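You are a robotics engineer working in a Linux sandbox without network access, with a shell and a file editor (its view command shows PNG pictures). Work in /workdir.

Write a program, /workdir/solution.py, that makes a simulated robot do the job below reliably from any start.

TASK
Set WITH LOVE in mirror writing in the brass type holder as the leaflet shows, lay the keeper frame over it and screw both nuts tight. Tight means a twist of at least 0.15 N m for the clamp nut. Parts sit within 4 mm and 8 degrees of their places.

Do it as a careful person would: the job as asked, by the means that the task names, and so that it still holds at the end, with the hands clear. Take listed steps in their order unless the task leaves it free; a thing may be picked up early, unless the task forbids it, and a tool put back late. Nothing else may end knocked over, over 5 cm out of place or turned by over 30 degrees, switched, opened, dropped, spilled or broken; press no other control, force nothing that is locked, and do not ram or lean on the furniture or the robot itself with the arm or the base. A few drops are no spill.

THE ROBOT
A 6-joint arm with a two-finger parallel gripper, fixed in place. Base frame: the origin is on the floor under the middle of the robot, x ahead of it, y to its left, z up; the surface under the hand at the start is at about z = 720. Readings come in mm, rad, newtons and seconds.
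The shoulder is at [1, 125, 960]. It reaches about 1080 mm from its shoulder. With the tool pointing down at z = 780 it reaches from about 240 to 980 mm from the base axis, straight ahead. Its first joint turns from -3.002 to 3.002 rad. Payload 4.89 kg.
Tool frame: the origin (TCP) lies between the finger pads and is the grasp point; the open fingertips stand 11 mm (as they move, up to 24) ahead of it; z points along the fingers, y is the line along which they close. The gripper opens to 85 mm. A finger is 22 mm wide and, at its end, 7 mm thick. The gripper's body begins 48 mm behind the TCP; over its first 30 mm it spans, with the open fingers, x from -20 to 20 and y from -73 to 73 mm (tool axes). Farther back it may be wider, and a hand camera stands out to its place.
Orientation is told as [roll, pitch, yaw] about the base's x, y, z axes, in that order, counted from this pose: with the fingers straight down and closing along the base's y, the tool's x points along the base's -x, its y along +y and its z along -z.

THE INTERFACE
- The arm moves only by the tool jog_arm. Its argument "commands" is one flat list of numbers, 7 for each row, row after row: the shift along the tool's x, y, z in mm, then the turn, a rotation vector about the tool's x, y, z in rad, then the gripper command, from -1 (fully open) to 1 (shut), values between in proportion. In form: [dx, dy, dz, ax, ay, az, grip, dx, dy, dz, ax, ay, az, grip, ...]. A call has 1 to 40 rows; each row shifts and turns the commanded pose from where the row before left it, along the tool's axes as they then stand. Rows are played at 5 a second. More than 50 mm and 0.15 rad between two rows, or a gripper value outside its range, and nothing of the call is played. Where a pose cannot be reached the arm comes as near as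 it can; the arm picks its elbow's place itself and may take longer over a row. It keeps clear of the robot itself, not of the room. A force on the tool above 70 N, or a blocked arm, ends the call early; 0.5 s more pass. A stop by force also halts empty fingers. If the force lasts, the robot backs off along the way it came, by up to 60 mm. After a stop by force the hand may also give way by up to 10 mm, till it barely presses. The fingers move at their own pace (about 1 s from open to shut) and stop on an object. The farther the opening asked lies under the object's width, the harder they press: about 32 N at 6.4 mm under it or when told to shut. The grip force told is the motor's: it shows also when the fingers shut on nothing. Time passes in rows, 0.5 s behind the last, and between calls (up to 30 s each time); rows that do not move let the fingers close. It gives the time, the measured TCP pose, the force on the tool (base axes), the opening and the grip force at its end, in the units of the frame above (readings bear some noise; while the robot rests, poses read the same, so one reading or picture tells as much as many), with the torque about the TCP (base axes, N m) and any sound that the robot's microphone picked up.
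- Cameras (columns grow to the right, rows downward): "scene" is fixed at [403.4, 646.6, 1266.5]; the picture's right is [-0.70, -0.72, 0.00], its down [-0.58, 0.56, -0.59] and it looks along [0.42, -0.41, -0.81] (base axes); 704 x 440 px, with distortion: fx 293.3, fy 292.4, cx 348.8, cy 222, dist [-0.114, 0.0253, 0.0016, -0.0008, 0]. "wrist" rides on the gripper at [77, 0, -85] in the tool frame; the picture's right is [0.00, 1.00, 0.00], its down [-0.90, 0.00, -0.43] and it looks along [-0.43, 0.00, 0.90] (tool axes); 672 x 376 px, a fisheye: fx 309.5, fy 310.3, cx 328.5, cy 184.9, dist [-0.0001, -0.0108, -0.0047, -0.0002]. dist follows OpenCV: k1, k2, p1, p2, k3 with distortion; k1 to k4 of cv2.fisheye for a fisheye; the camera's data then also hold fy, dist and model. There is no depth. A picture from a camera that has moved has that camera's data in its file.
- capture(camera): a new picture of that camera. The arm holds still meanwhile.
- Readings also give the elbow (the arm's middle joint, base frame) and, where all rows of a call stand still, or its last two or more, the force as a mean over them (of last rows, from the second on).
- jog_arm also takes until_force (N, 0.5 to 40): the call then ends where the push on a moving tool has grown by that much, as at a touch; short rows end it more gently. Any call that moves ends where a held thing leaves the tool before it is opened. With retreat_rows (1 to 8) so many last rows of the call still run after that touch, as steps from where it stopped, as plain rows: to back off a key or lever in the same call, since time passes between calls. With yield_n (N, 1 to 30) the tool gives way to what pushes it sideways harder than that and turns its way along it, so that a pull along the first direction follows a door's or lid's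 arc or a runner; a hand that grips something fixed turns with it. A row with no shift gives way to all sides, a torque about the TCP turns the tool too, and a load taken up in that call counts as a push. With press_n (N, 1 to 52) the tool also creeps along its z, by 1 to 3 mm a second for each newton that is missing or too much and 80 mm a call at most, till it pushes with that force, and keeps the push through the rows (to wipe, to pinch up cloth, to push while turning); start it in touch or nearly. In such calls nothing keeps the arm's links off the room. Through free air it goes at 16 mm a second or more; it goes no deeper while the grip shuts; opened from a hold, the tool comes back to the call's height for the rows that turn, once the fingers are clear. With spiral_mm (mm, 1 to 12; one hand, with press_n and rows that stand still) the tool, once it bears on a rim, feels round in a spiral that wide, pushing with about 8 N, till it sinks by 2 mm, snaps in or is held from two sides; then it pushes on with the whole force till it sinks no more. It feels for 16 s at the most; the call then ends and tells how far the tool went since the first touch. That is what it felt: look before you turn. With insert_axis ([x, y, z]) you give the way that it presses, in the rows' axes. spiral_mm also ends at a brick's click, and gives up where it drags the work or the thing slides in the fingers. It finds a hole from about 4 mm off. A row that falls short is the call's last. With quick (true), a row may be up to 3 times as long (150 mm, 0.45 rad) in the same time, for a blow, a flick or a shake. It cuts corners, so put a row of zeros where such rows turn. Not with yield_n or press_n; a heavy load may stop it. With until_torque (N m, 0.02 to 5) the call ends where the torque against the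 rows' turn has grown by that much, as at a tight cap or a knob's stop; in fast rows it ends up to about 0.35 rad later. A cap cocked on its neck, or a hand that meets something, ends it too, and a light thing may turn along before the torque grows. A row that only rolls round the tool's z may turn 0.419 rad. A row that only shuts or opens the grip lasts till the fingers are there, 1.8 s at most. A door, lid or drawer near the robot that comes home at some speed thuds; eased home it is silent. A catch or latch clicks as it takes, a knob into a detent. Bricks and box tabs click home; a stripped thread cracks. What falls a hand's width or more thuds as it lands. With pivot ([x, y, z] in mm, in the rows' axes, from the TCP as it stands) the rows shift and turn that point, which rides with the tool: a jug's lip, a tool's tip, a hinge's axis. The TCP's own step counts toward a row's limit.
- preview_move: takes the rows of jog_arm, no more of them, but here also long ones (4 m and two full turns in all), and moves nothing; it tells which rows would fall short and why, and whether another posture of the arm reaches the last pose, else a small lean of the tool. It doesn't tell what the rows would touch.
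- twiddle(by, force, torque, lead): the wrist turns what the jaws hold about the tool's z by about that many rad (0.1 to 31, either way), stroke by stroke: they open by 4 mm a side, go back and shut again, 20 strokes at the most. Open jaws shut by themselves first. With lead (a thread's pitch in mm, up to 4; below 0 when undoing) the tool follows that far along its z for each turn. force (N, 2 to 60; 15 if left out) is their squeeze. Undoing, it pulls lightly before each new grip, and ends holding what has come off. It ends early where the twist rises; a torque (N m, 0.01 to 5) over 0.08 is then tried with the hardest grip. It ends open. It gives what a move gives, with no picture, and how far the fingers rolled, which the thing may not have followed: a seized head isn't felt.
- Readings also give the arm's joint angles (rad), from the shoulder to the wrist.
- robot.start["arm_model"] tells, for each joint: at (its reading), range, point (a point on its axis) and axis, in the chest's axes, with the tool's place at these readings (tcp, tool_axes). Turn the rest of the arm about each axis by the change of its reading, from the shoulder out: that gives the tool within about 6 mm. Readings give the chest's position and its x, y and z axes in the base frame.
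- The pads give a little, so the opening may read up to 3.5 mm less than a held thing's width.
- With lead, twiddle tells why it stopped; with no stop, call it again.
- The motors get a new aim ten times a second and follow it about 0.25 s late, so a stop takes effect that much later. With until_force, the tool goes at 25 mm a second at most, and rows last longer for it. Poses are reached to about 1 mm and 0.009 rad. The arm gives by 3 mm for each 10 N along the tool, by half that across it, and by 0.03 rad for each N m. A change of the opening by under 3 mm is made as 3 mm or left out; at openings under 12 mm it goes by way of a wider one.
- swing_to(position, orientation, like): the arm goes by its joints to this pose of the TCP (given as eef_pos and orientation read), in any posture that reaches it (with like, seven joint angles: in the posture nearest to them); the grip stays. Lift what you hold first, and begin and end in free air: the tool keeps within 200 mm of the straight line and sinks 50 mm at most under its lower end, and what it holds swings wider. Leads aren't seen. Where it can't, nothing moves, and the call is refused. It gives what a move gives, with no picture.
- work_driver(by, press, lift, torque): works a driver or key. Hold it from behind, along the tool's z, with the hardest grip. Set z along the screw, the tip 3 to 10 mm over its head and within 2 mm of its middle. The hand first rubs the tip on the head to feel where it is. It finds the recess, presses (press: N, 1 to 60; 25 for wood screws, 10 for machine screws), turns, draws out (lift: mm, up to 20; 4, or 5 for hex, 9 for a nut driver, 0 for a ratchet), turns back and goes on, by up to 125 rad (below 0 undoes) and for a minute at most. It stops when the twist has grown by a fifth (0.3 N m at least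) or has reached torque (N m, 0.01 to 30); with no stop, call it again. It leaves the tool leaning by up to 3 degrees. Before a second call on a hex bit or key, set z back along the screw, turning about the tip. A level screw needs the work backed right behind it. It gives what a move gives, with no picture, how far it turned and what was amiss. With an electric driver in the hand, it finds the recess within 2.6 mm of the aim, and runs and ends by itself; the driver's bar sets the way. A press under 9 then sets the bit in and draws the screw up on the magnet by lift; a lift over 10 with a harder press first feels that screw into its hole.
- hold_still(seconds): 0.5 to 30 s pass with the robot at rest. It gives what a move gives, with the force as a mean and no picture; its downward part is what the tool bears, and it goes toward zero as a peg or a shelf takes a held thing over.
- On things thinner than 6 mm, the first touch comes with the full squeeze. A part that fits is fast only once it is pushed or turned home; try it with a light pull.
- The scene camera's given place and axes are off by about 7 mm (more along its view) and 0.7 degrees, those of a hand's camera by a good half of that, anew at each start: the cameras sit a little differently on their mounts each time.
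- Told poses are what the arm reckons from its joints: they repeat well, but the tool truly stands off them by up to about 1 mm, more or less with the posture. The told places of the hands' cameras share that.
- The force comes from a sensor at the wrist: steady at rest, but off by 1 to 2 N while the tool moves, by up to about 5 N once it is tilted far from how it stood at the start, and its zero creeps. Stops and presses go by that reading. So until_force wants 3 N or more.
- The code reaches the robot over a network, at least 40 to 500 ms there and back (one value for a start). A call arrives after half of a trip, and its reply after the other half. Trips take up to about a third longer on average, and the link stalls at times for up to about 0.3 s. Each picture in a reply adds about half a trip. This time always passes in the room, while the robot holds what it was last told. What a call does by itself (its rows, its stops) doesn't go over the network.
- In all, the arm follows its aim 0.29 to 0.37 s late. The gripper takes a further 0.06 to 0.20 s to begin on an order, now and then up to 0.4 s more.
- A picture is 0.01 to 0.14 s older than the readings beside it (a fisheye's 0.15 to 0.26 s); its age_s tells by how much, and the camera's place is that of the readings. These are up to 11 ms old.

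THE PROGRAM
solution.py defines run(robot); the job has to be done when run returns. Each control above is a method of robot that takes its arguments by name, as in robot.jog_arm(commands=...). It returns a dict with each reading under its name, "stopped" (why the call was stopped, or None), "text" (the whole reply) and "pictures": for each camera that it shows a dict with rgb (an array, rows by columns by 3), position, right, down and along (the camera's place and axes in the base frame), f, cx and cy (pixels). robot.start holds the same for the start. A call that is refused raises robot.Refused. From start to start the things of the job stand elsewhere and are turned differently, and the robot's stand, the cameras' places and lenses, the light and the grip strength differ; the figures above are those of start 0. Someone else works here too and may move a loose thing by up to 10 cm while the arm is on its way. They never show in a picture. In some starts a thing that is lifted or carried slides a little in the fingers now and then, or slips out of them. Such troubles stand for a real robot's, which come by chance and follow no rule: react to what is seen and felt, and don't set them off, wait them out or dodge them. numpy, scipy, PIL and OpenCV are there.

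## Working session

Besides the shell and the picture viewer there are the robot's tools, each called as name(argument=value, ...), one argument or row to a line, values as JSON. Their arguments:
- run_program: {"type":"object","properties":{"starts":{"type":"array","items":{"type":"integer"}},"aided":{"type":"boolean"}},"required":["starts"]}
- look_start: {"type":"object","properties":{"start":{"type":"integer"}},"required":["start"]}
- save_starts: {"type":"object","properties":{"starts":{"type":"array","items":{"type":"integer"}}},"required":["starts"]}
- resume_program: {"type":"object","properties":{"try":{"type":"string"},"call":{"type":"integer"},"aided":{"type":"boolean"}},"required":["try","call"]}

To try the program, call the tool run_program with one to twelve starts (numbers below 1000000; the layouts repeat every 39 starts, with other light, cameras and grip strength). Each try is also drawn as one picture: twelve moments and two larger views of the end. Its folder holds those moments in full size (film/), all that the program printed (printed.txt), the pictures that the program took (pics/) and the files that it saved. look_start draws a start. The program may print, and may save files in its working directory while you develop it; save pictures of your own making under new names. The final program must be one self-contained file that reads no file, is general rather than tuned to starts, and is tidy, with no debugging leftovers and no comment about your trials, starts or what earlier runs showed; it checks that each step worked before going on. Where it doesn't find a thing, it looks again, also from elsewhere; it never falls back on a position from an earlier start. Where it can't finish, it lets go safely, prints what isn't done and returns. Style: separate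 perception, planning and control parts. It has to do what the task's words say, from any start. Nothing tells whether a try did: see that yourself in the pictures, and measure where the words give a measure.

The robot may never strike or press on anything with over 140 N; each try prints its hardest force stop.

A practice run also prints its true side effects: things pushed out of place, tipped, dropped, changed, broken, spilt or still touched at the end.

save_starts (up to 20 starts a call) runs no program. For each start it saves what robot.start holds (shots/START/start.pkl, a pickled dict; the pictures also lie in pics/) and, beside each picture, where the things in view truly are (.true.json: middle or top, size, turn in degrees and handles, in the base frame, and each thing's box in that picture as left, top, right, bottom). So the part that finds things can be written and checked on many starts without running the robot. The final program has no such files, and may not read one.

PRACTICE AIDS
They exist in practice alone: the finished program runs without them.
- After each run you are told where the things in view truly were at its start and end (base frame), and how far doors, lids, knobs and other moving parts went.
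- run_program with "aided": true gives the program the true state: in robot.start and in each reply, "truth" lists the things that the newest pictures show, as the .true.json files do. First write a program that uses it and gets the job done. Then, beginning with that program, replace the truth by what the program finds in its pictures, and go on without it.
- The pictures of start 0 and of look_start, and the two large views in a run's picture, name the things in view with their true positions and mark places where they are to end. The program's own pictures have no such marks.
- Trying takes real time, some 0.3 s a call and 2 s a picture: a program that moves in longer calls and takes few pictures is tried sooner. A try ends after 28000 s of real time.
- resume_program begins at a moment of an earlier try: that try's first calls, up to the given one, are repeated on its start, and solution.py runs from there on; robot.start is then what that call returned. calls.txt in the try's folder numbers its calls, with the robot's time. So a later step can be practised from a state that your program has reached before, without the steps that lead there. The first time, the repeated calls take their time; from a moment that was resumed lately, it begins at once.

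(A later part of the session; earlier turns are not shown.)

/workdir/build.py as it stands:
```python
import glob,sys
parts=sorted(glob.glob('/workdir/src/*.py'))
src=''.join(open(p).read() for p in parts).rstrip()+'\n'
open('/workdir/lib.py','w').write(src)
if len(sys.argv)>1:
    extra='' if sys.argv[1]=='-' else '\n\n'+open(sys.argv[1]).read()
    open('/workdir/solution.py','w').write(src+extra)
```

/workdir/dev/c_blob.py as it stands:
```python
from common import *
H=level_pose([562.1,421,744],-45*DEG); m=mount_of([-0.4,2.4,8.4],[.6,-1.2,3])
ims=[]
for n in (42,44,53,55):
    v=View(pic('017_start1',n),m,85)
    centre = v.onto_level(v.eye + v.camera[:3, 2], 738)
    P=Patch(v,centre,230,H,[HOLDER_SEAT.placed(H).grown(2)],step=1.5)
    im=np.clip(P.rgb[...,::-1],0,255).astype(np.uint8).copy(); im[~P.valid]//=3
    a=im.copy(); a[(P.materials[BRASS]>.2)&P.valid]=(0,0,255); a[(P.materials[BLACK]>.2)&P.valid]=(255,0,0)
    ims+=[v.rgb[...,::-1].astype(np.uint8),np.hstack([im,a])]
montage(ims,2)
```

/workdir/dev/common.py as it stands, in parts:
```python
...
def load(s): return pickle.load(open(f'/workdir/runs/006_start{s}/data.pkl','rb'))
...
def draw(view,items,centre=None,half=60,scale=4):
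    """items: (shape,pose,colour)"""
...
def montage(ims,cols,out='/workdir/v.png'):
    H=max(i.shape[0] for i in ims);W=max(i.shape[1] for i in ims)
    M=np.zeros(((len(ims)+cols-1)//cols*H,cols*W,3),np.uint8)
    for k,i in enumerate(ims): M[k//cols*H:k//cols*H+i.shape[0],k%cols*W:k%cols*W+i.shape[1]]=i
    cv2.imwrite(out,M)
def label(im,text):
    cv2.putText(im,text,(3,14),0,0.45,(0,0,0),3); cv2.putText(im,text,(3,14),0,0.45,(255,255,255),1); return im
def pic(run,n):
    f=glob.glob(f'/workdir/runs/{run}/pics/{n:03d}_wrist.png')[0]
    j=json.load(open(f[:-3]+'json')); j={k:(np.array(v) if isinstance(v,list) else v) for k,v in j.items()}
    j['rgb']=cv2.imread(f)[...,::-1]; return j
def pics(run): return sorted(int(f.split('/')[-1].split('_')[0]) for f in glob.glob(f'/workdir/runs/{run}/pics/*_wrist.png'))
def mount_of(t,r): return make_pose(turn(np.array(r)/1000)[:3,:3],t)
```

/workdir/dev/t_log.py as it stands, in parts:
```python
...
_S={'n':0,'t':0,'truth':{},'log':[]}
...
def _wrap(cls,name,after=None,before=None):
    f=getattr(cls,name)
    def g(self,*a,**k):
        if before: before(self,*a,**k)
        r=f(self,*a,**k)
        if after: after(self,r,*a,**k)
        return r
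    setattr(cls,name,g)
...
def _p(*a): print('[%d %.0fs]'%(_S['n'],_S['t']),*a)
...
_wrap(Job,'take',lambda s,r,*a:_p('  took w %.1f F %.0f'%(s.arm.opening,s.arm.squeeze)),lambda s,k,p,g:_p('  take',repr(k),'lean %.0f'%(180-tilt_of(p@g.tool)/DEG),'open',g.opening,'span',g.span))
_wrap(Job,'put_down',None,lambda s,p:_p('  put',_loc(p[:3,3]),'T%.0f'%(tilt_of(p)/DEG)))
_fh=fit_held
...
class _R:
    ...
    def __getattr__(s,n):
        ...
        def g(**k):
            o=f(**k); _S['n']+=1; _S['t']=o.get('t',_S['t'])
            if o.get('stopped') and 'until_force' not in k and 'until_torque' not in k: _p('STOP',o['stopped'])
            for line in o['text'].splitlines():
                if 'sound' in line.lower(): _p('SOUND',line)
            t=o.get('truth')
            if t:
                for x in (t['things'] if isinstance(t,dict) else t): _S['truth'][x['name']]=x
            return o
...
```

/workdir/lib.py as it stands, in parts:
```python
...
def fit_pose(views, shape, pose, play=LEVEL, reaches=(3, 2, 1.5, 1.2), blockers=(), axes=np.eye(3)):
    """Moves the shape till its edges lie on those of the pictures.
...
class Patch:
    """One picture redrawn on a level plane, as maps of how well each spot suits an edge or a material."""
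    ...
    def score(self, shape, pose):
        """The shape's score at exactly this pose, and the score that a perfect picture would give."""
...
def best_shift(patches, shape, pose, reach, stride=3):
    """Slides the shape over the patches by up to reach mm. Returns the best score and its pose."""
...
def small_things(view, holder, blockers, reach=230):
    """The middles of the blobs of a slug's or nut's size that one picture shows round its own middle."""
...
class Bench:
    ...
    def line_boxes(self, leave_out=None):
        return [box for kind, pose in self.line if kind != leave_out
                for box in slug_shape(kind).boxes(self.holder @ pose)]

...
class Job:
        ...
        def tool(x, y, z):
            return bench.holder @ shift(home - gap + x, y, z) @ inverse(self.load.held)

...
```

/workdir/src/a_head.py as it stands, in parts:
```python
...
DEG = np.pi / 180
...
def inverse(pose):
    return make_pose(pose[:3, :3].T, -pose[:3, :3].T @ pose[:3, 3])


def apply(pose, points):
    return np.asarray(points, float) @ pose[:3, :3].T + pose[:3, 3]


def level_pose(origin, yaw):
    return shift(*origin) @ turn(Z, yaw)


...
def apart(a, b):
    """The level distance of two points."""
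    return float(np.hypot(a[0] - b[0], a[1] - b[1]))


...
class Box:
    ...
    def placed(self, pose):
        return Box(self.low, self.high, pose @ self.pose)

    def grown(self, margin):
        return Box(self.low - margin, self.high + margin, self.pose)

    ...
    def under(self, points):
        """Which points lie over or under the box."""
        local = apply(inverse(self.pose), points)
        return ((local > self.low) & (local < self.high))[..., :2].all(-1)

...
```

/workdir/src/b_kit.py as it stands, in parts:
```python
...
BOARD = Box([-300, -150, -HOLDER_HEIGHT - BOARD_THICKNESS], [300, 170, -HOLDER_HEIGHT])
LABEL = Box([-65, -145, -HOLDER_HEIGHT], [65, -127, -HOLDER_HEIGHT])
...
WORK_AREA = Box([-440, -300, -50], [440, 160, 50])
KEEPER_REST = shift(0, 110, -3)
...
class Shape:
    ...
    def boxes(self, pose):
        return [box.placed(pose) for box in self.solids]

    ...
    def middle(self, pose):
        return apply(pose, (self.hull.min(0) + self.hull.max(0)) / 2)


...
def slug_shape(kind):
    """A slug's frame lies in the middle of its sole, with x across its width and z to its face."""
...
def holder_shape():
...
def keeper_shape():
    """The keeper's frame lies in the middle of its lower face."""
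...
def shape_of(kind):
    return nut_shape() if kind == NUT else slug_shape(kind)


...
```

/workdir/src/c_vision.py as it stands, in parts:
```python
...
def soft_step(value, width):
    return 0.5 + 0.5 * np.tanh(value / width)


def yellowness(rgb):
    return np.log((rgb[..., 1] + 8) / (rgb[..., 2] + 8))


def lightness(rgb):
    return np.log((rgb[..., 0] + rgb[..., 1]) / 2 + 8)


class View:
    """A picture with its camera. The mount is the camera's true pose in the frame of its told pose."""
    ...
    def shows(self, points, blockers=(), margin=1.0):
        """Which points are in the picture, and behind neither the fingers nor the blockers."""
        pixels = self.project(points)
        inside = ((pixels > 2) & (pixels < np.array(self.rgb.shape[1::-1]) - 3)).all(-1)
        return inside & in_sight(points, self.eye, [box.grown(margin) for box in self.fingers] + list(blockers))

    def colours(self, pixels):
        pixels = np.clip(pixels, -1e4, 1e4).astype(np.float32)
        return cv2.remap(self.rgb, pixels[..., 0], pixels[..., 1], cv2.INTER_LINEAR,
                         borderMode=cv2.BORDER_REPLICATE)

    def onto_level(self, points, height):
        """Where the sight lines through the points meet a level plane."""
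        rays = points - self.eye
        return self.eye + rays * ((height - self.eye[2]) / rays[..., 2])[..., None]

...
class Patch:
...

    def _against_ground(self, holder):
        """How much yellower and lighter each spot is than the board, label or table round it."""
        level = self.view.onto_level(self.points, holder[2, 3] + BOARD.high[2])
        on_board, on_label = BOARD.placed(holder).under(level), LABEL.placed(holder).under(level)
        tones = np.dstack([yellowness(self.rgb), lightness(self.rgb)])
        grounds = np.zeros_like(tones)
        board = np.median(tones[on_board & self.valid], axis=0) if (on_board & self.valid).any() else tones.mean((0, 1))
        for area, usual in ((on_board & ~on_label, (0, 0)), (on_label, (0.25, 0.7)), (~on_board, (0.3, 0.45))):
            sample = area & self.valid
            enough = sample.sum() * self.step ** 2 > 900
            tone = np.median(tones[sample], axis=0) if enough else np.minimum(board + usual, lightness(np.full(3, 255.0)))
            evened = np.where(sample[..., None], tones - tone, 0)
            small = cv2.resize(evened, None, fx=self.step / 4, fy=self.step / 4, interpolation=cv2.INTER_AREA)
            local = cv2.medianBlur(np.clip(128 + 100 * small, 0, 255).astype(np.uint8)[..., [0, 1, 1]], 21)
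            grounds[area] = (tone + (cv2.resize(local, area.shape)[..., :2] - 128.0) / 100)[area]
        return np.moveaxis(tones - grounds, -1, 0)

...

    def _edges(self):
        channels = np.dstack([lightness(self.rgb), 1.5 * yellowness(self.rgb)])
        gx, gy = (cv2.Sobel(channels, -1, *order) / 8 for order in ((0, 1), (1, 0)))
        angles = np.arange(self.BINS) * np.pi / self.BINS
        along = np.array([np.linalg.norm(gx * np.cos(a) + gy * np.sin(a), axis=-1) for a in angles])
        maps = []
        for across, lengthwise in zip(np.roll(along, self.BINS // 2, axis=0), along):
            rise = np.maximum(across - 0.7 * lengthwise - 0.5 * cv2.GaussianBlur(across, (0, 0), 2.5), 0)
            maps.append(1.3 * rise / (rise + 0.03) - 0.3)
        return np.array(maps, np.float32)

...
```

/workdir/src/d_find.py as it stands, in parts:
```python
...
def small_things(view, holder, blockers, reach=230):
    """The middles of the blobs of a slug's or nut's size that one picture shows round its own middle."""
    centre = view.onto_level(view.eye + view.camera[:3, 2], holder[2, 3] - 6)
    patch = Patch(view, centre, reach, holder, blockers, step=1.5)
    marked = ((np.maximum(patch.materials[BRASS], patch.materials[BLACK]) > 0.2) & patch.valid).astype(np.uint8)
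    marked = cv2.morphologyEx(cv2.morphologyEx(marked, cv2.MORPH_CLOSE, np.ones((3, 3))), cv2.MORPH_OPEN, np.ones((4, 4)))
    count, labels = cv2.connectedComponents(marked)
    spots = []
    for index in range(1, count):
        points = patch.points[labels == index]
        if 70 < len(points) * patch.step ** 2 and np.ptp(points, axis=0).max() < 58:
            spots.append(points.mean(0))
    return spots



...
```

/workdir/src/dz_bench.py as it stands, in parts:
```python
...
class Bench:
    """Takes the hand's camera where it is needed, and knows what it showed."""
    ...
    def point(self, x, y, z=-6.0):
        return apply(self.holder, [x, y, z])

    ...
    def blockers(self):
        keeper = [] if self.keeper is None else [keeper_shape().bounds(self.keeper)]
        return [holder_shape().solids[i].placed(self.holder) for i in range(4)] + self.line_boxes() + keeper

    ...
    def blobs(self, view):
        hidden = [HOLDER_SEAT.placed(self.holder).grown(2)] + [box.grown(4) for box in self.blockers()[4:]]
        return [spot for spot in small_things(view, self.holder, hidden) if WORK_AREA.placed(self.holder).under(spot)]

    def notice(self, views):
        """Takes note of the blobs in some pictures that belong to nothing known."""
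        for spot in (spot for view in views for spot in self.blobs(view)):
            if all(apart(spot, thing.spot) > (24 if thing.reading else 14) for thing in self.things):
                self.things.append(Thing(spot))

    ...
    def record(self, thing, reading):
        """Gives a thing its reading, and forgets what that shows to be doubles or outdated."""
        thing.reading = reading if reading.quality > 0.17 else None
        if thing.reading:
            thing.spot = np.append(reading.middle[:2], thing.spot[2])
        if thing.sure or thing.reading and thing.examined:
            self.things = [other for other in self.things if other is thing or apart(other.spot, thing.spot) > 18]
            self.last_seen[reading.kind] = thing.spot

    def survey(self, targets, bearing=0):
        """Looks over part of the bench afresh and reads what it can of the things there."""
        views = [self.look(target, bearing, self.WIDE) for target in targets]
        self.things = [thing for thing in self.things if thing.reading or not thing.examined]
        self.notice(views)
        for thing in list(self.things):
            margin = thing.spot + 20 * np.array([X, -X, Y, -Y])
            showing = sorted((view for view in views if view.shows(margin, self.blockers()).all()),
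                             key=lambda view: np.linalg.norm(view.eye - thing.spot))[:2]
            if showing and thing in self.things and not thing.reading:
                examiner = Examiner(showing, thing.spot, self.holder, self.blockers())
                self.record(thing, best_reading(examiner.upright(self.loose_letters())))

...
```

View /workdir/v.png

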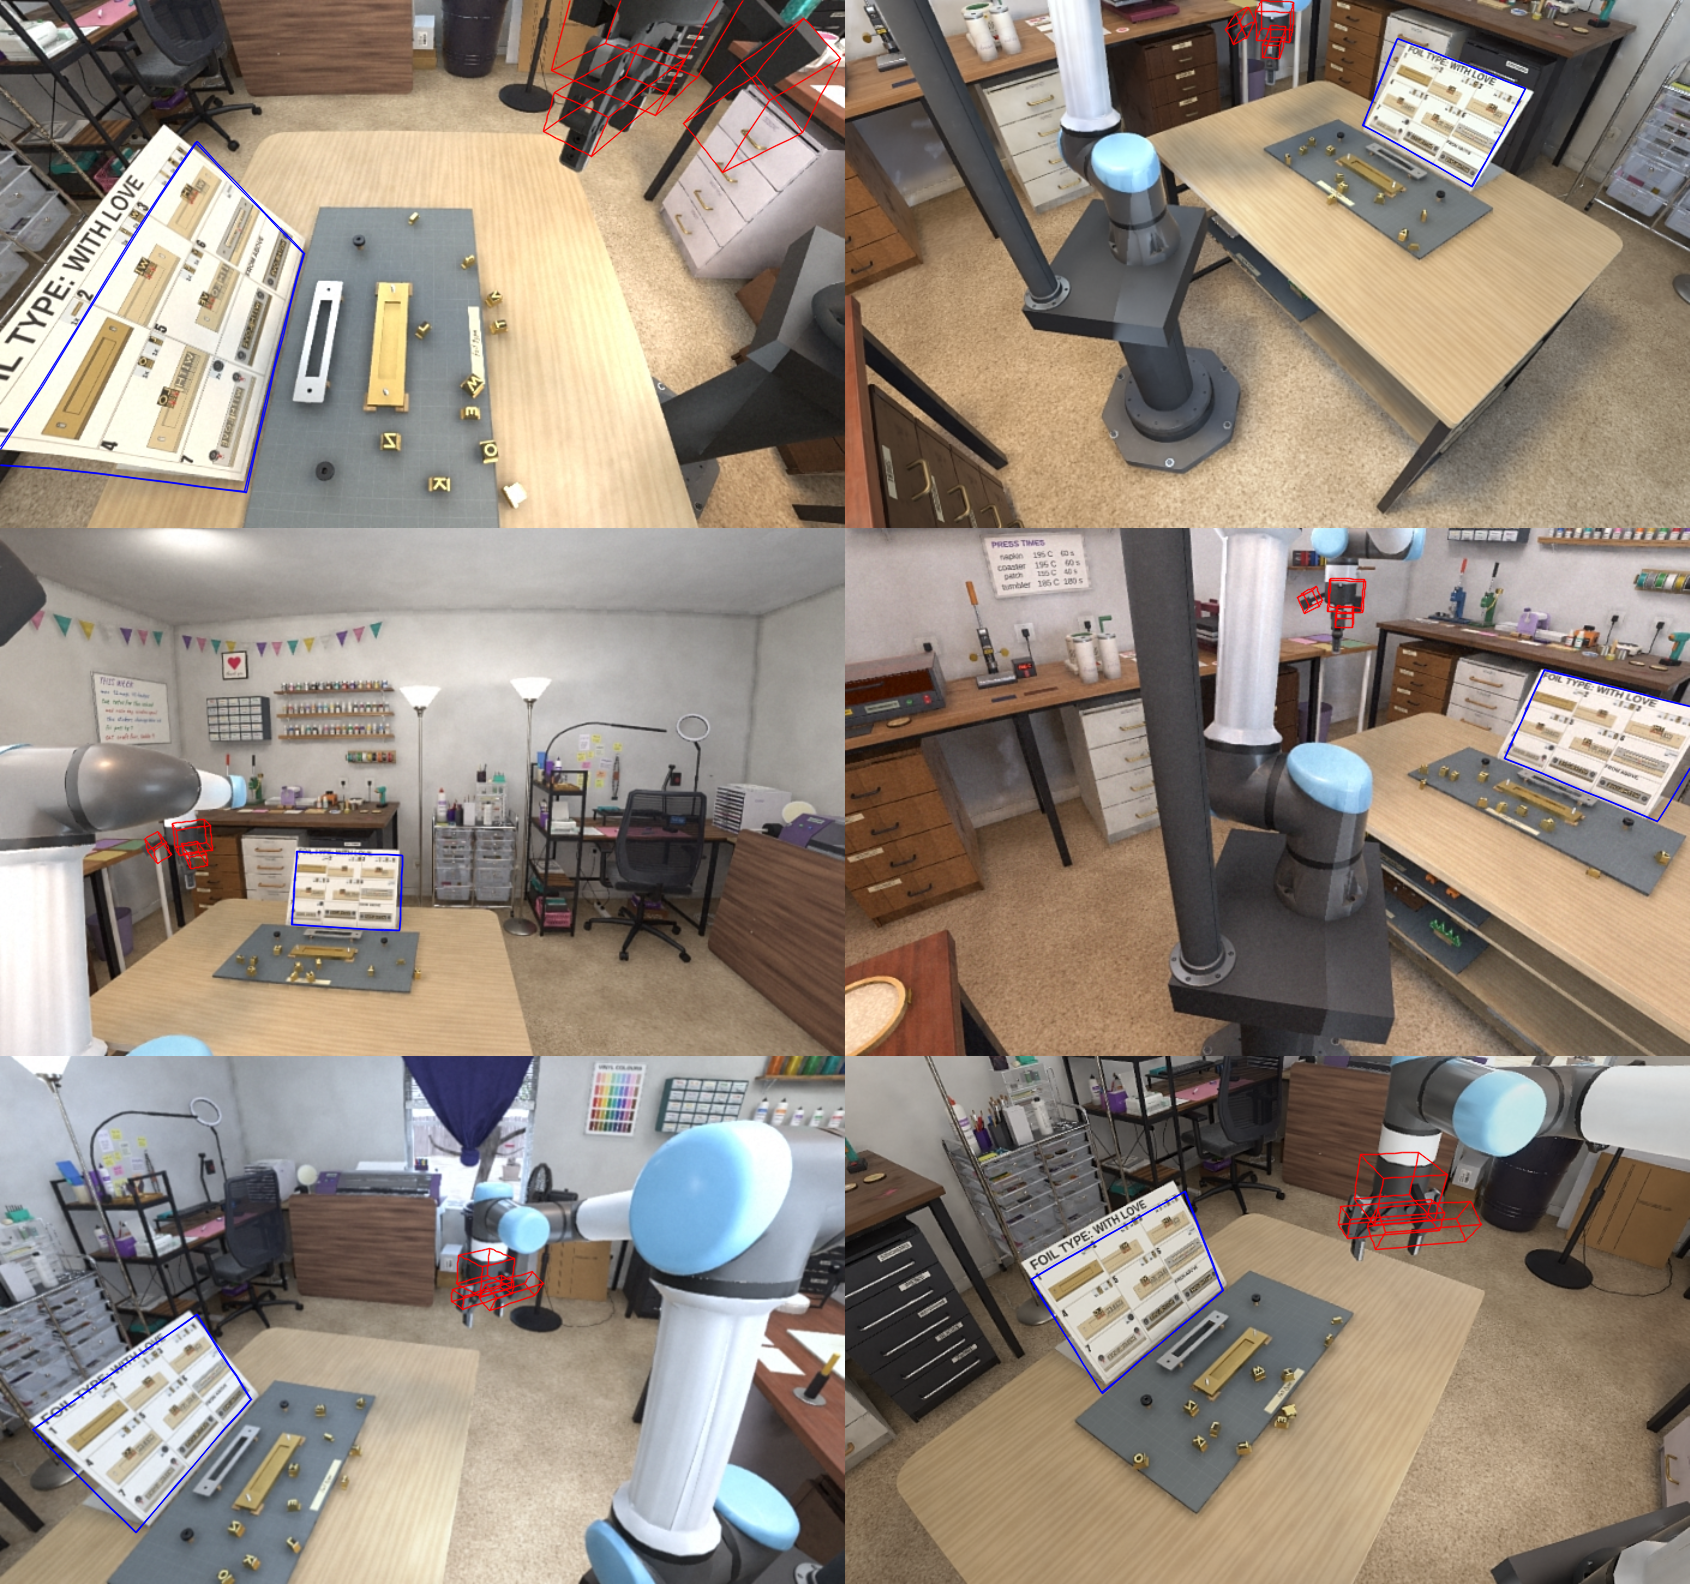

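```bash
cd /workdir && sed -i 's/for n in (42,44,53,55):/for n in [pics("017_start1")[i] for i in (18,19,26,27)]:/' dev/c_blob.py && python3 dev/c_blob.py; grep -c capture runs/017_start1/calls.txt; ls runs/017_start1/pics/*wrist.png | wc -l
```

```text
283
284
```

View /workdir/v.png

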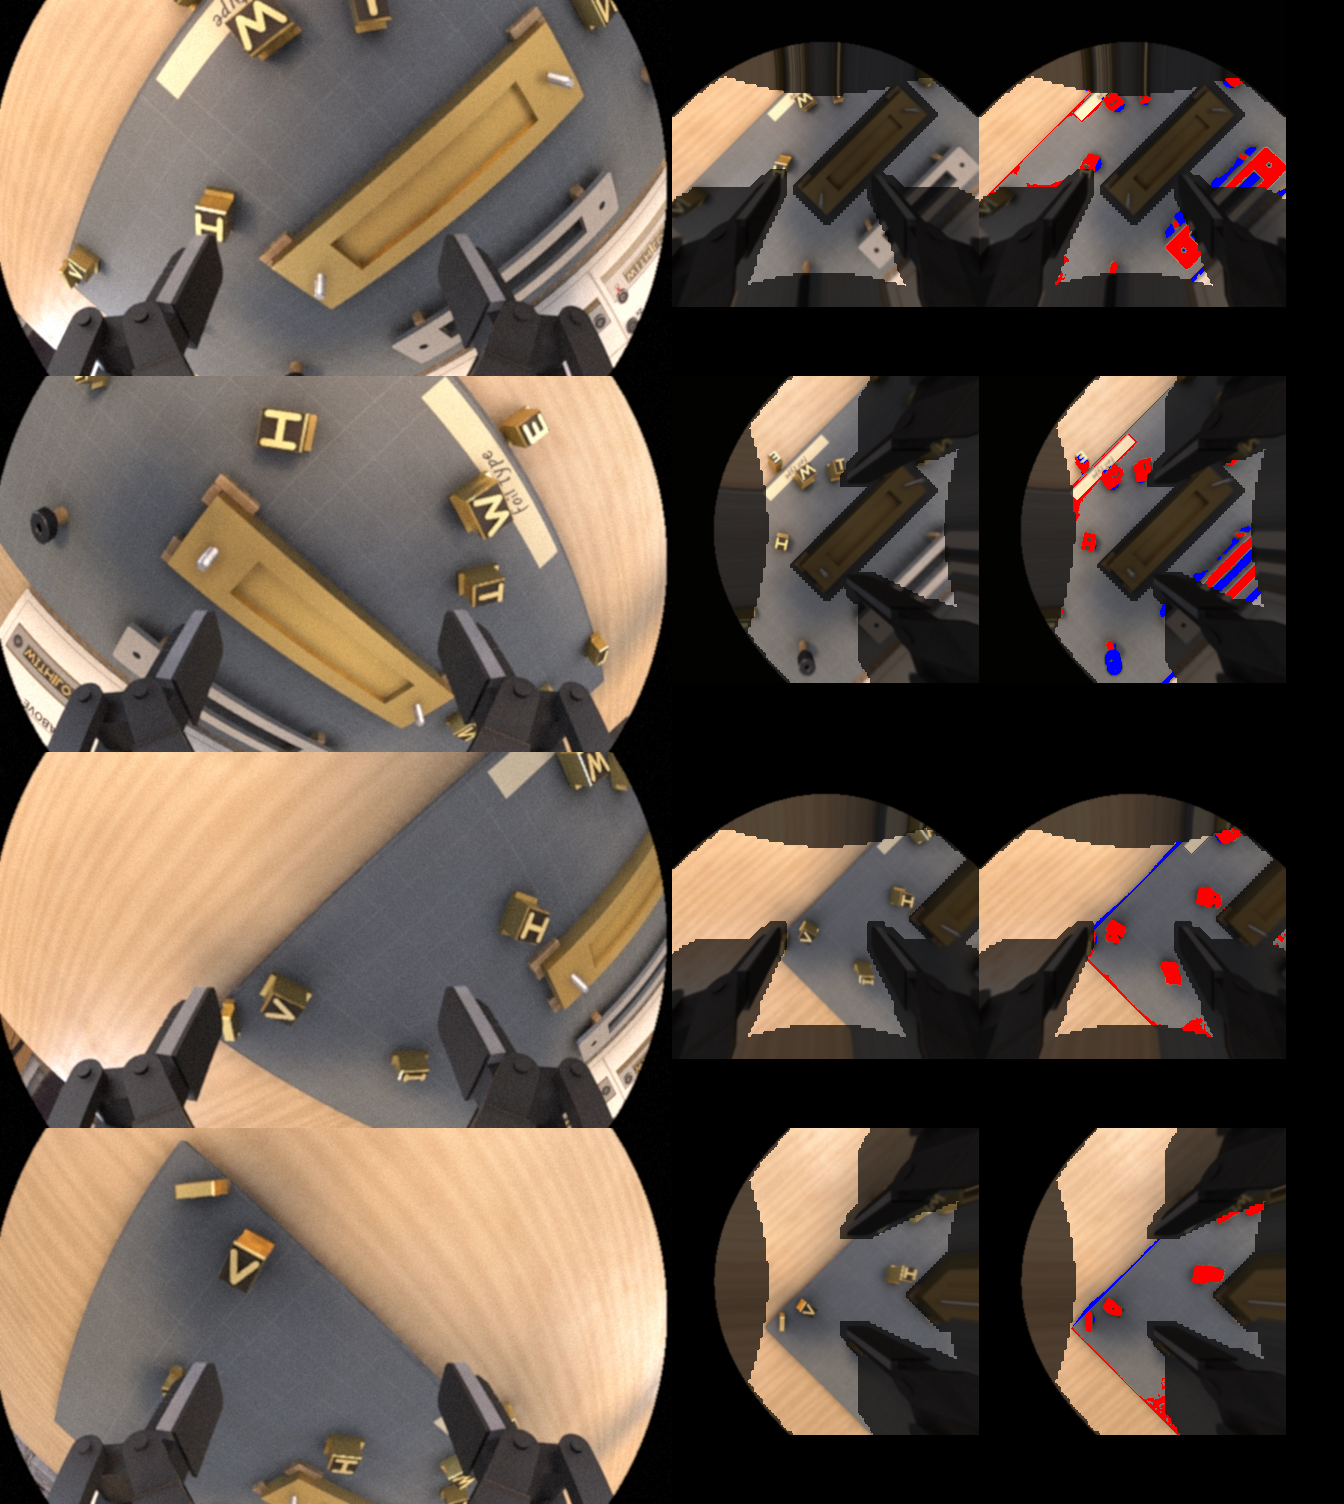

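```bash
cd /workdir && python3 - <<'E'
s=open('src/c_vision.py').read()
i=s.index('    def _against_ground'); j=s.index('    def _edges(self)')
s=s[:i]+'''    def _ground_tone(self, tones, sample, usual):
        """The slowly changing tone of one kind of ground, with the things on it left out."""
        if sample.sum() * self.step ** 2 < 900:
            return np.broadcast_to(usual, tones.shape)
        tone = np.median(tones[sample], axis=0)
        layers = np.dstack([np.clip(tones - tone, -0.5, 0.5), np.ones_like(sample)]) * sample[..., None]
        small = cv2.resize(layers, None, fx=self.step / 4, fy=self.step / 4, interpolation=cv2.INTER_AREA)
        small = np.where(small[..., 2:] > 0.5, small, cv2.GaussianBlur(small, (0, 0), 4))
        local = cv2.medianBlur((128 + 100 * small / (small[..., 2:] + 1e-4)).astype(np.uint8), 21)
        return tone + (cv2.resize(local, sample.shape)[..., :2] - 128.0) / 100

    def _materials(self, holder):
        """Judges each spot by how much yellower and lighter it is than the board, label or table."""
        level = self.view.onto_level(self.points, holder[2, 3] + BOARD.high[2])
        on_board, on_label = BOARD.placed(holder).under(level), LABEL.placed(holder).under(level)
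        tones = np.dstack([yellowness(self.rgb), lightness(self.rgb)])
        sample = on_board & self.valid
        board = np.median(tones[sample], axis=0) if sample.any() else tones.mean((0, 1))
        excess = np.zeros_like(tones)
        for area, usual in ((on_board & ~on_label, (0, 0)), (on_label, (0.25, 0.7)), (~on_board, (0.3, 0.45))):
            usual = np.minimum(board + usual, lightness(np.full(3, 255.0)))
            excess[area] = (tones - self._ground_tone(tones, area & self.valid, usual))[area]
        yellower, lighter = np.moveaxis(excess, -1, 0)
        gleam = soft_step(lighter - np.where(on_board & ~on_label, 0.33, 0.17), 0.06)
        brass = np.maximum(soft_step(yellower - 0.2, 0.06), 0.75 * gleam)
        black = soft_step(-lighter - 0.45, 0.12) * soft_step(0.2 - yellower, 0.06)
        steel = soft_step(lighter - 0.2, 0.1) * soft_step(0.2 - yellower, 0.06)
        relief = np.tanh((tones[..., 1] - cv2.GaussianBlur(tones[..., 1], (0, 0), 3 / self.step)) / 0.15)
        return np.array([2 * brass - 1, 2 * relief, -1.5 * relief, 2 * black - 1, 2 * steel - 1])

'''+s[j:]
s=s.replace('''    def colours(self, pixels):''','''    def shows_round(self, point, radius, blockers=()):
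        return bool(self.shows(point + radius * np.array([X, -X, Y, -Y, 0 * Z]), blockers).all())

    def colours(self, pixels):''')
open('src/c_vision.py','w').write(s)
s=open('src/d_find.py').read()
s=s.replace("    return spots\n","    return [spot for spot in spots if view.shows_round(spot, 20)]\n")
open('src/d_find.py','w').write(s)
s=open('src/dz_bench.py').read()
s=s.replace('''            margin = thing.spot + 20 * np.array([X, -X, Y, -Y])
            showing = sorted((view for view in views if view.shows(margin, self.blockers()).all()),''','''            showing = sorted((view for view in views if view.shows_round(thing.spot, 18)),''')
open('src/dz_bench.py','w').write(s)
s=open('dev/t_log.py').read()
s=s.replace("            if o.get('stopped') and","            if 'short' in o['text'] or 'near as' in o['text']: _p('TEXT',o['text'][:600].replace('\\n',' | '))\n            _S['text']=o['text']\n            if o.get('stopped') and")
open('dev/t_log.py','w').write(s)
E
python3 build.py dev/t_log.py
cat > dev/c_blob2.py <<'E'
from common import *
H=level_pose([562.1,421,744],-45*DEG); m=mount_of([-0.4,2.4,8.4],[.6,-1.2,3])
T=np.array([(-192,-143),(-200,-75),(-223,-21),(-33,-88),(6,-114),(-190,70),(-150,-10),(18,-164),(99,-68),(230,-129),(271,-140),(213,-29),(190,71)])
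b=Bench(None); b.holder=H; b.keeper=H@KEEPER_REST
ims=[];nf=nt=0
for n in pics('017_start1')[11:150]:
    v=View(pic('017_start1',n),m,85)
    for p in b.blobs(v):
        q=apply(inverse(H),p)[:2]; d=np.linalg.norm(T-q,axis=1).min()
        if d>14:
            nf+=1
            if len(ims)<40: ims.append(label(draw(v,[],p,40,2),'%d %d %d d%d'%(n,*q,d)))
        else: nt+=1
print(nf,nt)
montage(ims,10)
E
python3 dev/c_blob2.py
```

```text
31 369
```

View /workdir/v.png

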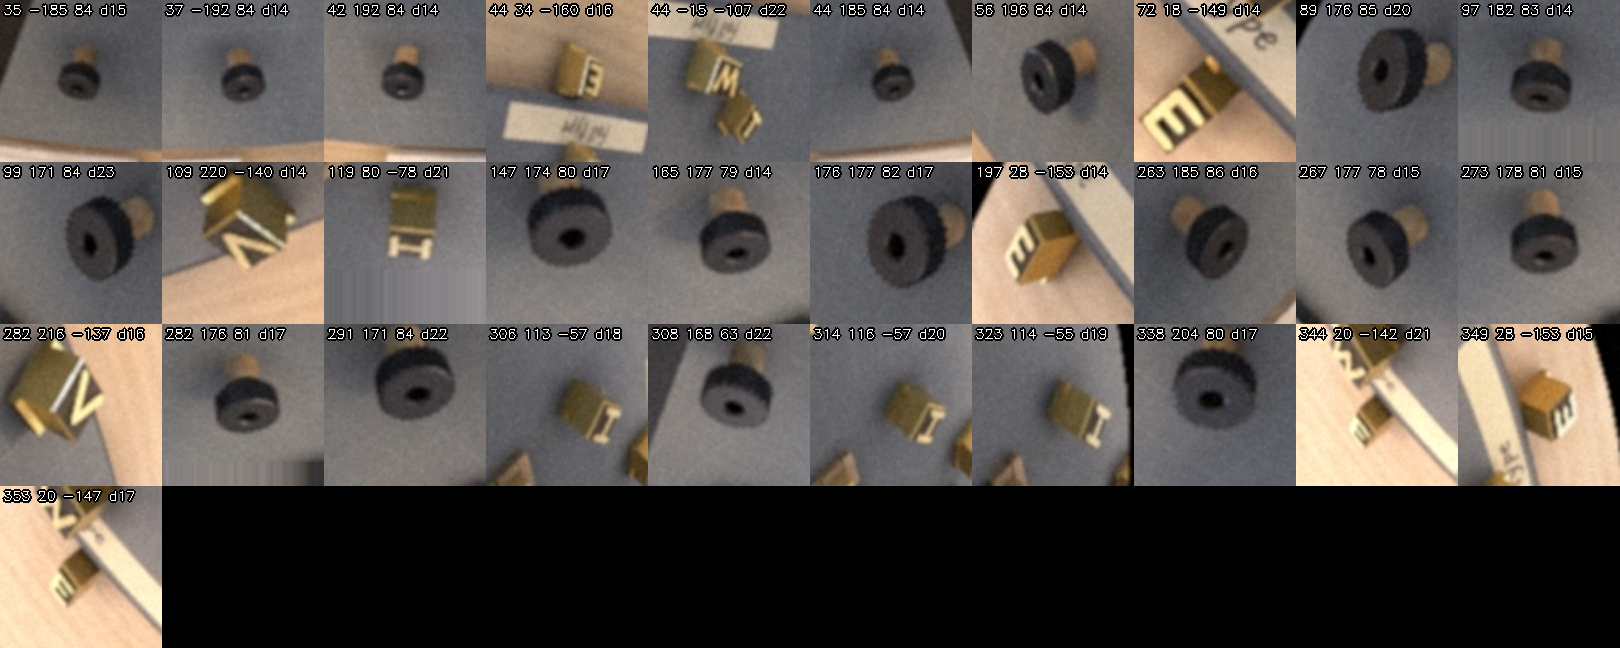

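```bash
cd /workdir && python3 - <<'E'
s=open('src/dz_bench.py').read()
s=s.replace('''        return [spot for spot in small_things(view, self.holder, hidden) if WORK_AREA.placed(self.holder).under(spot)]
''','''        return [spot for spot in small_things(view, self.holder, hidden)
                if WORK_AREA.placed(self.holder).under(spot) and view.slant(spot) < 46 * DEG]
''')
s=s.replace('''        for spot in (spot for view in views for spot in self.blobs(view)):
''','''        sightings = [(view.slant(spot), spot) for view in views for spot in self.blobs(view)]
        for _, spot in sorted(sightings, key=lambda sighting: sighting[0]):
''')
s=s.replace("(24 if thing.reading else 14)","(25 if thing.reading else 17)")
s=s.replace("reading if reading.quality > 0.17 else None","reading if reading.quality > 0.17 and reading.support > 0.33 else None")
open('src/dz_bench.py','w').write(s)
s=open('src/c_vision.py').read()
s=s.replace('''    def colours(self, pixels):''','''    def slant(self, point):
        return np.arctan2(apart(point, self.eye), self.eye[2] - point[2])

    def colours(self, pixels):''')
open('src/c_vision.py','w').write(s)
s=open('dev/t_log.py').read()
s=s.replace("_wrap(Job,'put_down'","_wrap(Job,'let_go',None,lambda s:_p('LAST',_S['text'][:700].replace('\\n',' | ')) if s.arm.grip>0 or 1 else 0)\n_wrap(Job,'put_down'")
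open('dev/t_log.py','w').write(s)
E
python3 build.py dev/t_log.py
```

```text
(no output)
```

run_program(
  starts=[1],
)

```text
start 1: the program ran to its end; ended at 507 s after 264 calls; force stops 0; side effects: none; picture: runs/018_start1/film.png
truly, at the start (base frame, mm): letter w slug middle [486.0, 336.0, 741.0], turned -54.0 degrees; letter i slug middle [691.0, 249.0, 741.0], turned 177.0 degrees; letter t slug middle [476.0, 382.0, 741.0], turned 102.0 degrees; letter h slug middle [583.0, 302.0, 741.0], turned 79.0 degrees; spacer slug middle [655.0, 130.0, 738.0], turned -91.0 degrees; letter l slug middle [325.0, 456.0, 741.0], turned -162.0 degrees; letter o slug middle [389.0, 564.0, 741.0], turned -98.0 degrees; letter v slug middle [634.0, 167.0, 741.0], turned 149.0 degrees; letter e slug middle [458.0, 292.0, 731.0], turned 129.0 degrees; keeper frame middle [640.0, 499.0, 742.0], turned -45.0 degrees; clamp nut middle [477.0, 605.0, 749.0], turned -45.0 degrees; clamp nut middle [746.0, 336.0, 749.0], turned -45.0 degrees; letter k slug middle [367.0, 509.0, 741.0], turned -45.0 degrees; letter n slug middle [449.0, 520.0, 741.0], turned -45.0 degrees; type holder middle [562.0, 421.0, 745.0], turned -45.0 degrees; type kit board middle [569.0, 428.0, 733.0], turned -45.0 degrees
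truly, at the end (base frame, mm): letter w slug middle [600.0, 382.0, 749.0], turned -45.0 degrees; letter i slug middle [589.0, 393.0, 749.0], turned 135.0 degrees; letter t slug middle [581.0, 401.0, 749.0], turned -45.0 degrees; letter h slug middle [570.0, 412.0, 749.0], turned 135.0 degrees; spacer slug middle [561.0, 421.0, 746.0], turned 135.0 degrees; letter l slug middle [555.0, 428.0, 749.0], turned -45.0 degrees; letter o slug middle [544.0, 438.0, 749.0], turned 135.0 degrees; letter v slug middle [532.0, 451.0, 749.0], turned -45.0 degrees; letter e slug middle [522.0, 461.0, 749.0], turned -45.0 degrees; keeper frame middle [640.0, 499.0, 742.0], turned -45.0 degrees; clamp nut middle [477.0, 605.0, 749.0], turned -45.0 degrees; clamp nut middle [746.0, 336.0, 749.0], turned -45.0 degrees; type holder middle [562.0, 420.0, 745.0], turned -45.0 degrees; letter n slug middle [449.0, 520.0, 741.0], turned -45.0 degrees; type kit board middle [569.0, 428.0, 733.0], turned -45.0 degrees; letter k slug middle [368.0, 509.0, 741.0], turned -45.0 degrees
7 225s]   take 'H' lean 0 open 32 span 20.0
[121 234s]     feel False [ 97.3 -66.5  19. ] left 0.6 w 32.3
[123 236s]   took w 20.0 F 25
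[125 240s]     held d [-3.2  0.   4.1] rot [-0.  -0.4 -0. ] sup 0.76
[127 245s]     feel True [ 8.6 -0.1 31.2] left 6.1 w 20.0
[129 247s]     feel True [ 8.9 -0.1 32.5] left 6.8 w 20.0
[140 265s]   examine [ 270.4 -140. ] ' ' at [ 270.4 -140.    -5.2] yaw -45 T0 q0.63 s0.70 l0.45
[140 265s]   take ' ' lean 0 open 32 span 20.0
[144 278s]     feel False [ 275.7 -145.1   19.2] left 1.0 w 32.0
[146 281s]   took w 20.0 F 25
[148 289s]     held d [-2.8  0.1  3.8] rot [-0.   1.3 -0. ] sup 0.87
[151 295s]     feel True [-9.  -0.1 27.2] left 1.9 w 20.0
[153 298s]     feel True [-8.8 -0.3 27.7] left 6.5 w 20.0
[164 315s]   examine [-192.7 -143.1] 'L' at [-192.7 -143.1   -1.5] yaw -115 T0 q0.62 s0.71 l0.17
[164 315s]   take 'L' lean 0 open 32 span 20.0
[169 326s]     feel False [-190.3 -137.1   18.3] left 1.2 w 31.7
[171 329s]   took w 20.0 F 24
[173 334s]     held d [-0.1 -0.1 -1. ] rot [-0.  2. -0.] sup 0.89
[176 340s]     feel True [-20.3  -0.   26.4] left 7.5 w 20.0
[178 344s]     feel True [-17.2   0.   28. ] left 3.3 w 20.0
[189 361s]   examine [-223.4  -20.5] 'O' at [-223.4  -20.5   -1.5] yaw 127 T0 q0.71 s0.71 l0.42
[189 361s]   take 'O' lean 0 open 32 span 20.0
[193 373s]     feel False [-222.9  -23.3   18.8] left 1.2 w 32.3
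[195 376s]   took w 20.0 F 25
[197 384s]     held d [-0.9 -0.   0.2] rot [ 0.  3. -0.] sup 0.76
[199 390s]     feel True [-31.7   0.3  26.8] left 6.0 w 20.0
[201 393s]     feel True [-29.3   0.5  28.1] left 4.4 w 20.0
[212 410s]   examine [ 229.5 -128.9] 'V' at [ 229.5 -128.9   -1.5] yaw -166 T0 q0.67 s0.79 l0.34
[212 410s]   take 'V' lean 0 open 32 span 20.0
[218 423s]     feel False [ 232.7 -128.3   18.4] left 0.6 w 32.3
[220 426s]   took w 20.0 F 25
[222 432s]     held d [-0.4 -0.1 -0.7] rot [-0.   3.4  0. ] sup 0.71
[225 439s]     feel True [-50.   -0.   26.6] left 7.2 w 20.0
[227 442s]     feel True [-47.3   0.2  27.8] left 4.1 w 20.0
[238 459s]   examine [  17. -164.] 'E' at [  17.  -164.   -11.7] yaw 174 T0 q0.63 s0.76 l0.26
[238 459s]   take 'E' lean 0 open 32 span 20.0
[245 474s]     feel False [  22.2 -164.6   12.1] left 0.5 w 32.3
[247 477s]   took w 20.0 F 24
[249 483s]     held d [-0.9 -0.1 -0. ] rot [-0.   1.3 -0. ] sup 0.82
[253 491s]     feel True [-62.7   0.5  30.2] left 6.1 w 20.0
[255 494s]     feel True [-62.5   0.1  30.9] left 4.3 w 20.0
[261 504s] LAST taken
Done.
[264 507s] cpu 36
```

```bash
cd /workdir && sed -n 1,32p runs/018_start1/printed.txt | cut -c1-200; cat > dev/c_held.py <<'E'
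from common import *
ims=[]
for run in sys.argv[1:]:
  L=pickle.load(open(f'runs/{run}/log.pkl','rb'))
  for e in L:
    if e['tag']!='held': continue
    v=View(e['pic'],e['mount'],e['opening']); sh=shape_of(e['kind']) if e['kind']!='keeper' else keeper_shape()
    c=sh.middle(v.tool@e['exp'])
    ims.append(label(draw(v,[(sh,v.tool@e['exp'],(0,255,0)),(sh,v.tool@e['fit'],(0,0,255))],c,52,3),'%s %s'%(e['kind'],e['fit'][:3,3]-e['exp'][:3,3])))
montage(ims,5)
E
python3 dev/c_held.py 018_start1
```

```text
[2 4s] holder rough [559.9 420.2 743. ] -44.8
[19 38s]     feel True [ 0.3 -0.3 20.6] left 10.6 w 0.0
[21 41s] seen z 741.5 felt 744.1
[21 41s] holder [562. 421. 744.] -44.98 mount [-0.5  2.3  8.5] [ 0.3 -0.3  3.1]
[25 46s] keeper [ -0.2 109.9  -3.8] -0.1
[39 64s]   survey K(-200,-75)0.59 | I(213,-30)0.45 | O(-223,-21)0.53 |  (271,-140)0.41 | N(-150,-10)0.60 | L(-192,-143)0.55 | W(6,-114)0.51 | V(230,-129)0.57 | H(99,-69)0.56 | T(-33,-88)0.47 | E(17,-1
[44 86s]   examine [ 271.3 -140.1] ' ' at [ 271.3 -140.1   -4.9] yaw -46 T0 q0.63 s0.66 l0.44
[48 96s]   examine [   5.9 -114.1] 'W' at [   5.9 -114.1   -1.8] yaw -10 T0 q0.65 s0.74 l0.47
[48 96s]   take 'W' lean 0 open 32 span 20.0
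[52 105s]     feel False [   6.  -114.    18.7] left 0.2 w 31.7
[54 108s]   took w 20.0 F 24
[56 110s]     held d [-1.5 -0.1  1.6] rot [-0.   1.8 -0. ] sup 0.78
[58 116s]     feel True [51.6 -0.2 27.1] left 4.5 w 20.0
[60 119s]     feel True [53.8 -0.1 27.8] left 4.7 w 20.0
[71 136s]   examine [212.4 -30.4] 'I' at [212.4 -30.4  -2.2] yaw 42 T0 q0.64 s0.66 l0.40
[71 136s]   take 'I' lean 0 open 32 span 20.0
[75 146s]     feel False [206.7 -35.1  17.6] left 0.8 w 31.7
[77 149s]   took w 20.0 F 25
[79 152s]     held d [ 0.1 -0.  -1.4] rot [-0.   3.5 -0. ] sup 0.72
[81 157s]     feel True [26.   0.2 25.6] left 7.3 w 20.0
[83 160s]     feel True [28.3  0.2 26.2] left 4.5 w 20.0
[94 177s]   examine [-33.7 -88. ] 'T' at [-33.7 -88.   -1.6] yaw 147 T0 q0.64 s0.74 l0.23
[94 177s]   take 'T' lean 0 open 32 span 20.0
[98 190s]     feel False [-29.8 -90.3  18.9] left 0.2 w 32.3
[100 193s]   took w 20.0 F 25
[102 200s]     held d [-0.5 -0.1 -0.5] rot [-0.   3.3 -0. ] sup 0.74
[104 205s]     feel True [18.2 -0.2 26.8] left 6.6 w 20.0
[106 208s]     feel True [20.3  0.2 27.4] left 4.4 w 20.0
[117 225s]   examine [ 98.4 -69. ] 'H' at [ 98.4 -69.   -1.5] yaw -56 T0 q0.66 s0.74 l0.40
[117 225s]   take 'H' lean 0 open 32 span 20.0
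[121 234s]     feel False [ 97.3 -66.5  19. ] left 0.6 w 32.3
[123 236s]   took w 20.0 F 25
```

View /workdir/v.png

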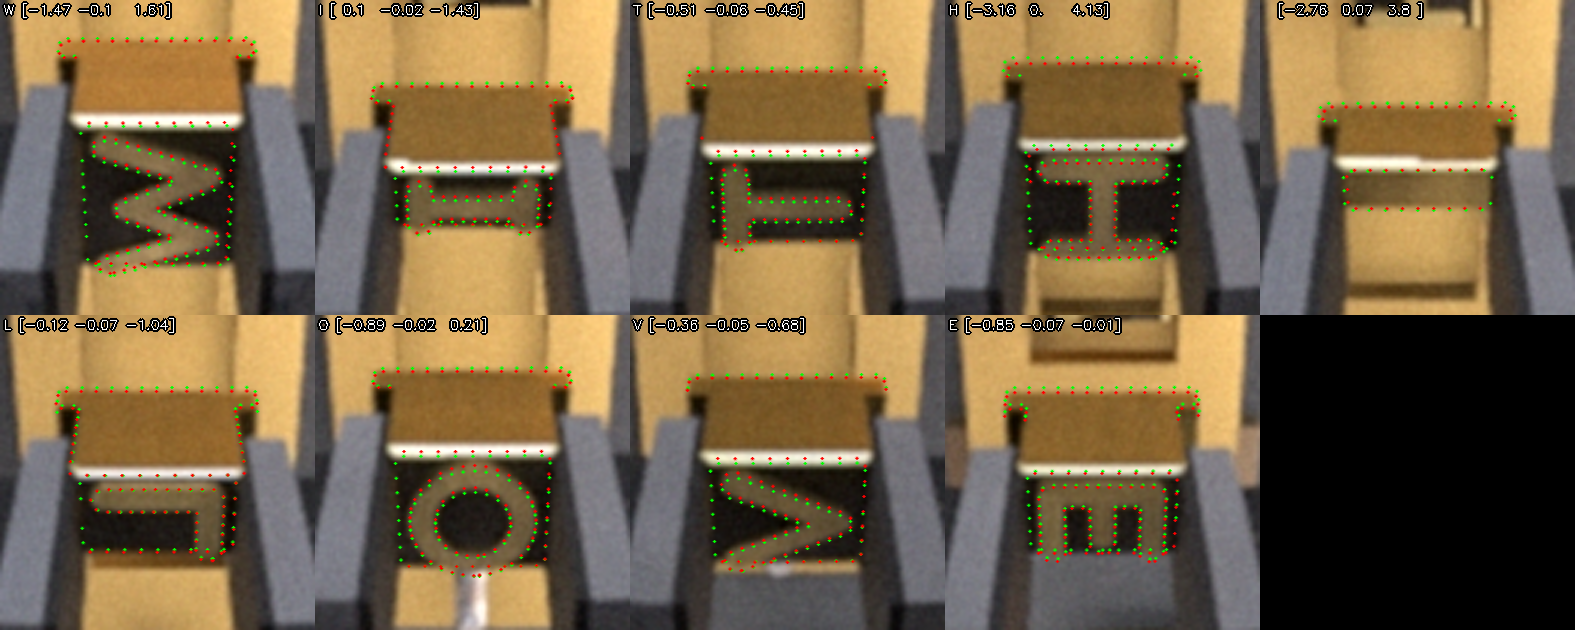

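```bash
cd /workdir && cat > dev/c_line.py <<'E'
from common import *
ims=[]
for run in sys.argv[1:]:
  L=pickle.load(open(f'runs/{run}/log.pkl','rb'))
  for e in L:
    if e['tag']!='line': continue
    v=View(e['pic'],e['mount'],e['opening']); b=Bench(None); b.holder=e['holder']; b.line=e['line']; H=b.holder
    out=[];items=[]
    for k,p in b.line[-3:]:
        bl=holder_shape().boxes(H)+[x.grown(-0.2) for x in b.line_boxes(k)]
        sh=slug_shape(k)
        P=Patch(v,apply(H@p,[0,0,15]),40,H,bl)
        s,st=best_shift([P],sh,H@p,7,1)
        f,sup=fit_pose([v],sh,st,(1.5,1.5,0.01,.004,.004,.05),(1.5,1.2),blockers=bl)
        sc=P.score(sh,f)
        d=(inverse(H)@f)[:2,3]-p[:2,3]
        out.append('%r %s sup %.2f q %.2f'%(k,d,sup,sc[0]/sc[1])); items.append((sh,f,(0,0,255)))
    print(run,' | '.join(out))
    ims.append(draw(v,items,apply(H@p,[15,0,15]),60,2.6))
montage(ims[:25],5)
E
python3 dev/c_line.py 018_start1
```

```text
018_start1 'W' [-0.17  0.26] sup 0.66 q 0.64
018_start1 'W' [0.15 0.16] sup 0.71 q 0.64 | 'I' [-0.35  0.14] sup 0.70 q 0.52
018_start1 'W' [0.09 0.2 ] sup 0.68 q 0.64 | 'I' [-0.18  0.23] sup 0.56 q 0.48 | 'T' [-0.06  0.28] sup 0.71 q 0.58
018_start1 'I' [0.08 0.14] sup 0.68 q 0.48 | 'T' [-0.07  0.15] sup 0.65 q 0.54 | 'H' [-0.94 -0.04] sup 0.81 q 0.60
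018_start1 'T' [ 0.09 -0.29] sup 0.74 q 0.57 | 'H' [ 0.06 -0.05] sup 0.82 q 0.62 | ' ' [6.07 2.83] sup 0.51 q 0.08
018_start1 'H' [0.38 0.09] sup 0.67 q 0.60 | ' ' [-5.62  3.31] sup 0.61 q 0.07 | 'L' [0.04 0.37] sup 0.75 q 0.65
018_start1 ' ' [-6.62  3.25] sup 0.64 q 0.15 | 'L' [0.13 0.23] sup 0.64 q 0.60 | 'O' [-0.21  0.34] sup 0.72 q 0.64
018_start1 'L' [0.23 0.7 ] sup 0.60 q 0.54 | 'O' [0.09 0.52] sup 0.56 q 0.59 | 'V' [-0.43  0.58] sup 0.68 q 0.61
018_start1 'O' [0.1  0.41] sup 0.66 q 0.61 | 'V' [0.12 0.82] sup 0.55 q 0.59 | 'E' [0.16 0.07] sup 0.80 q 0.58
```

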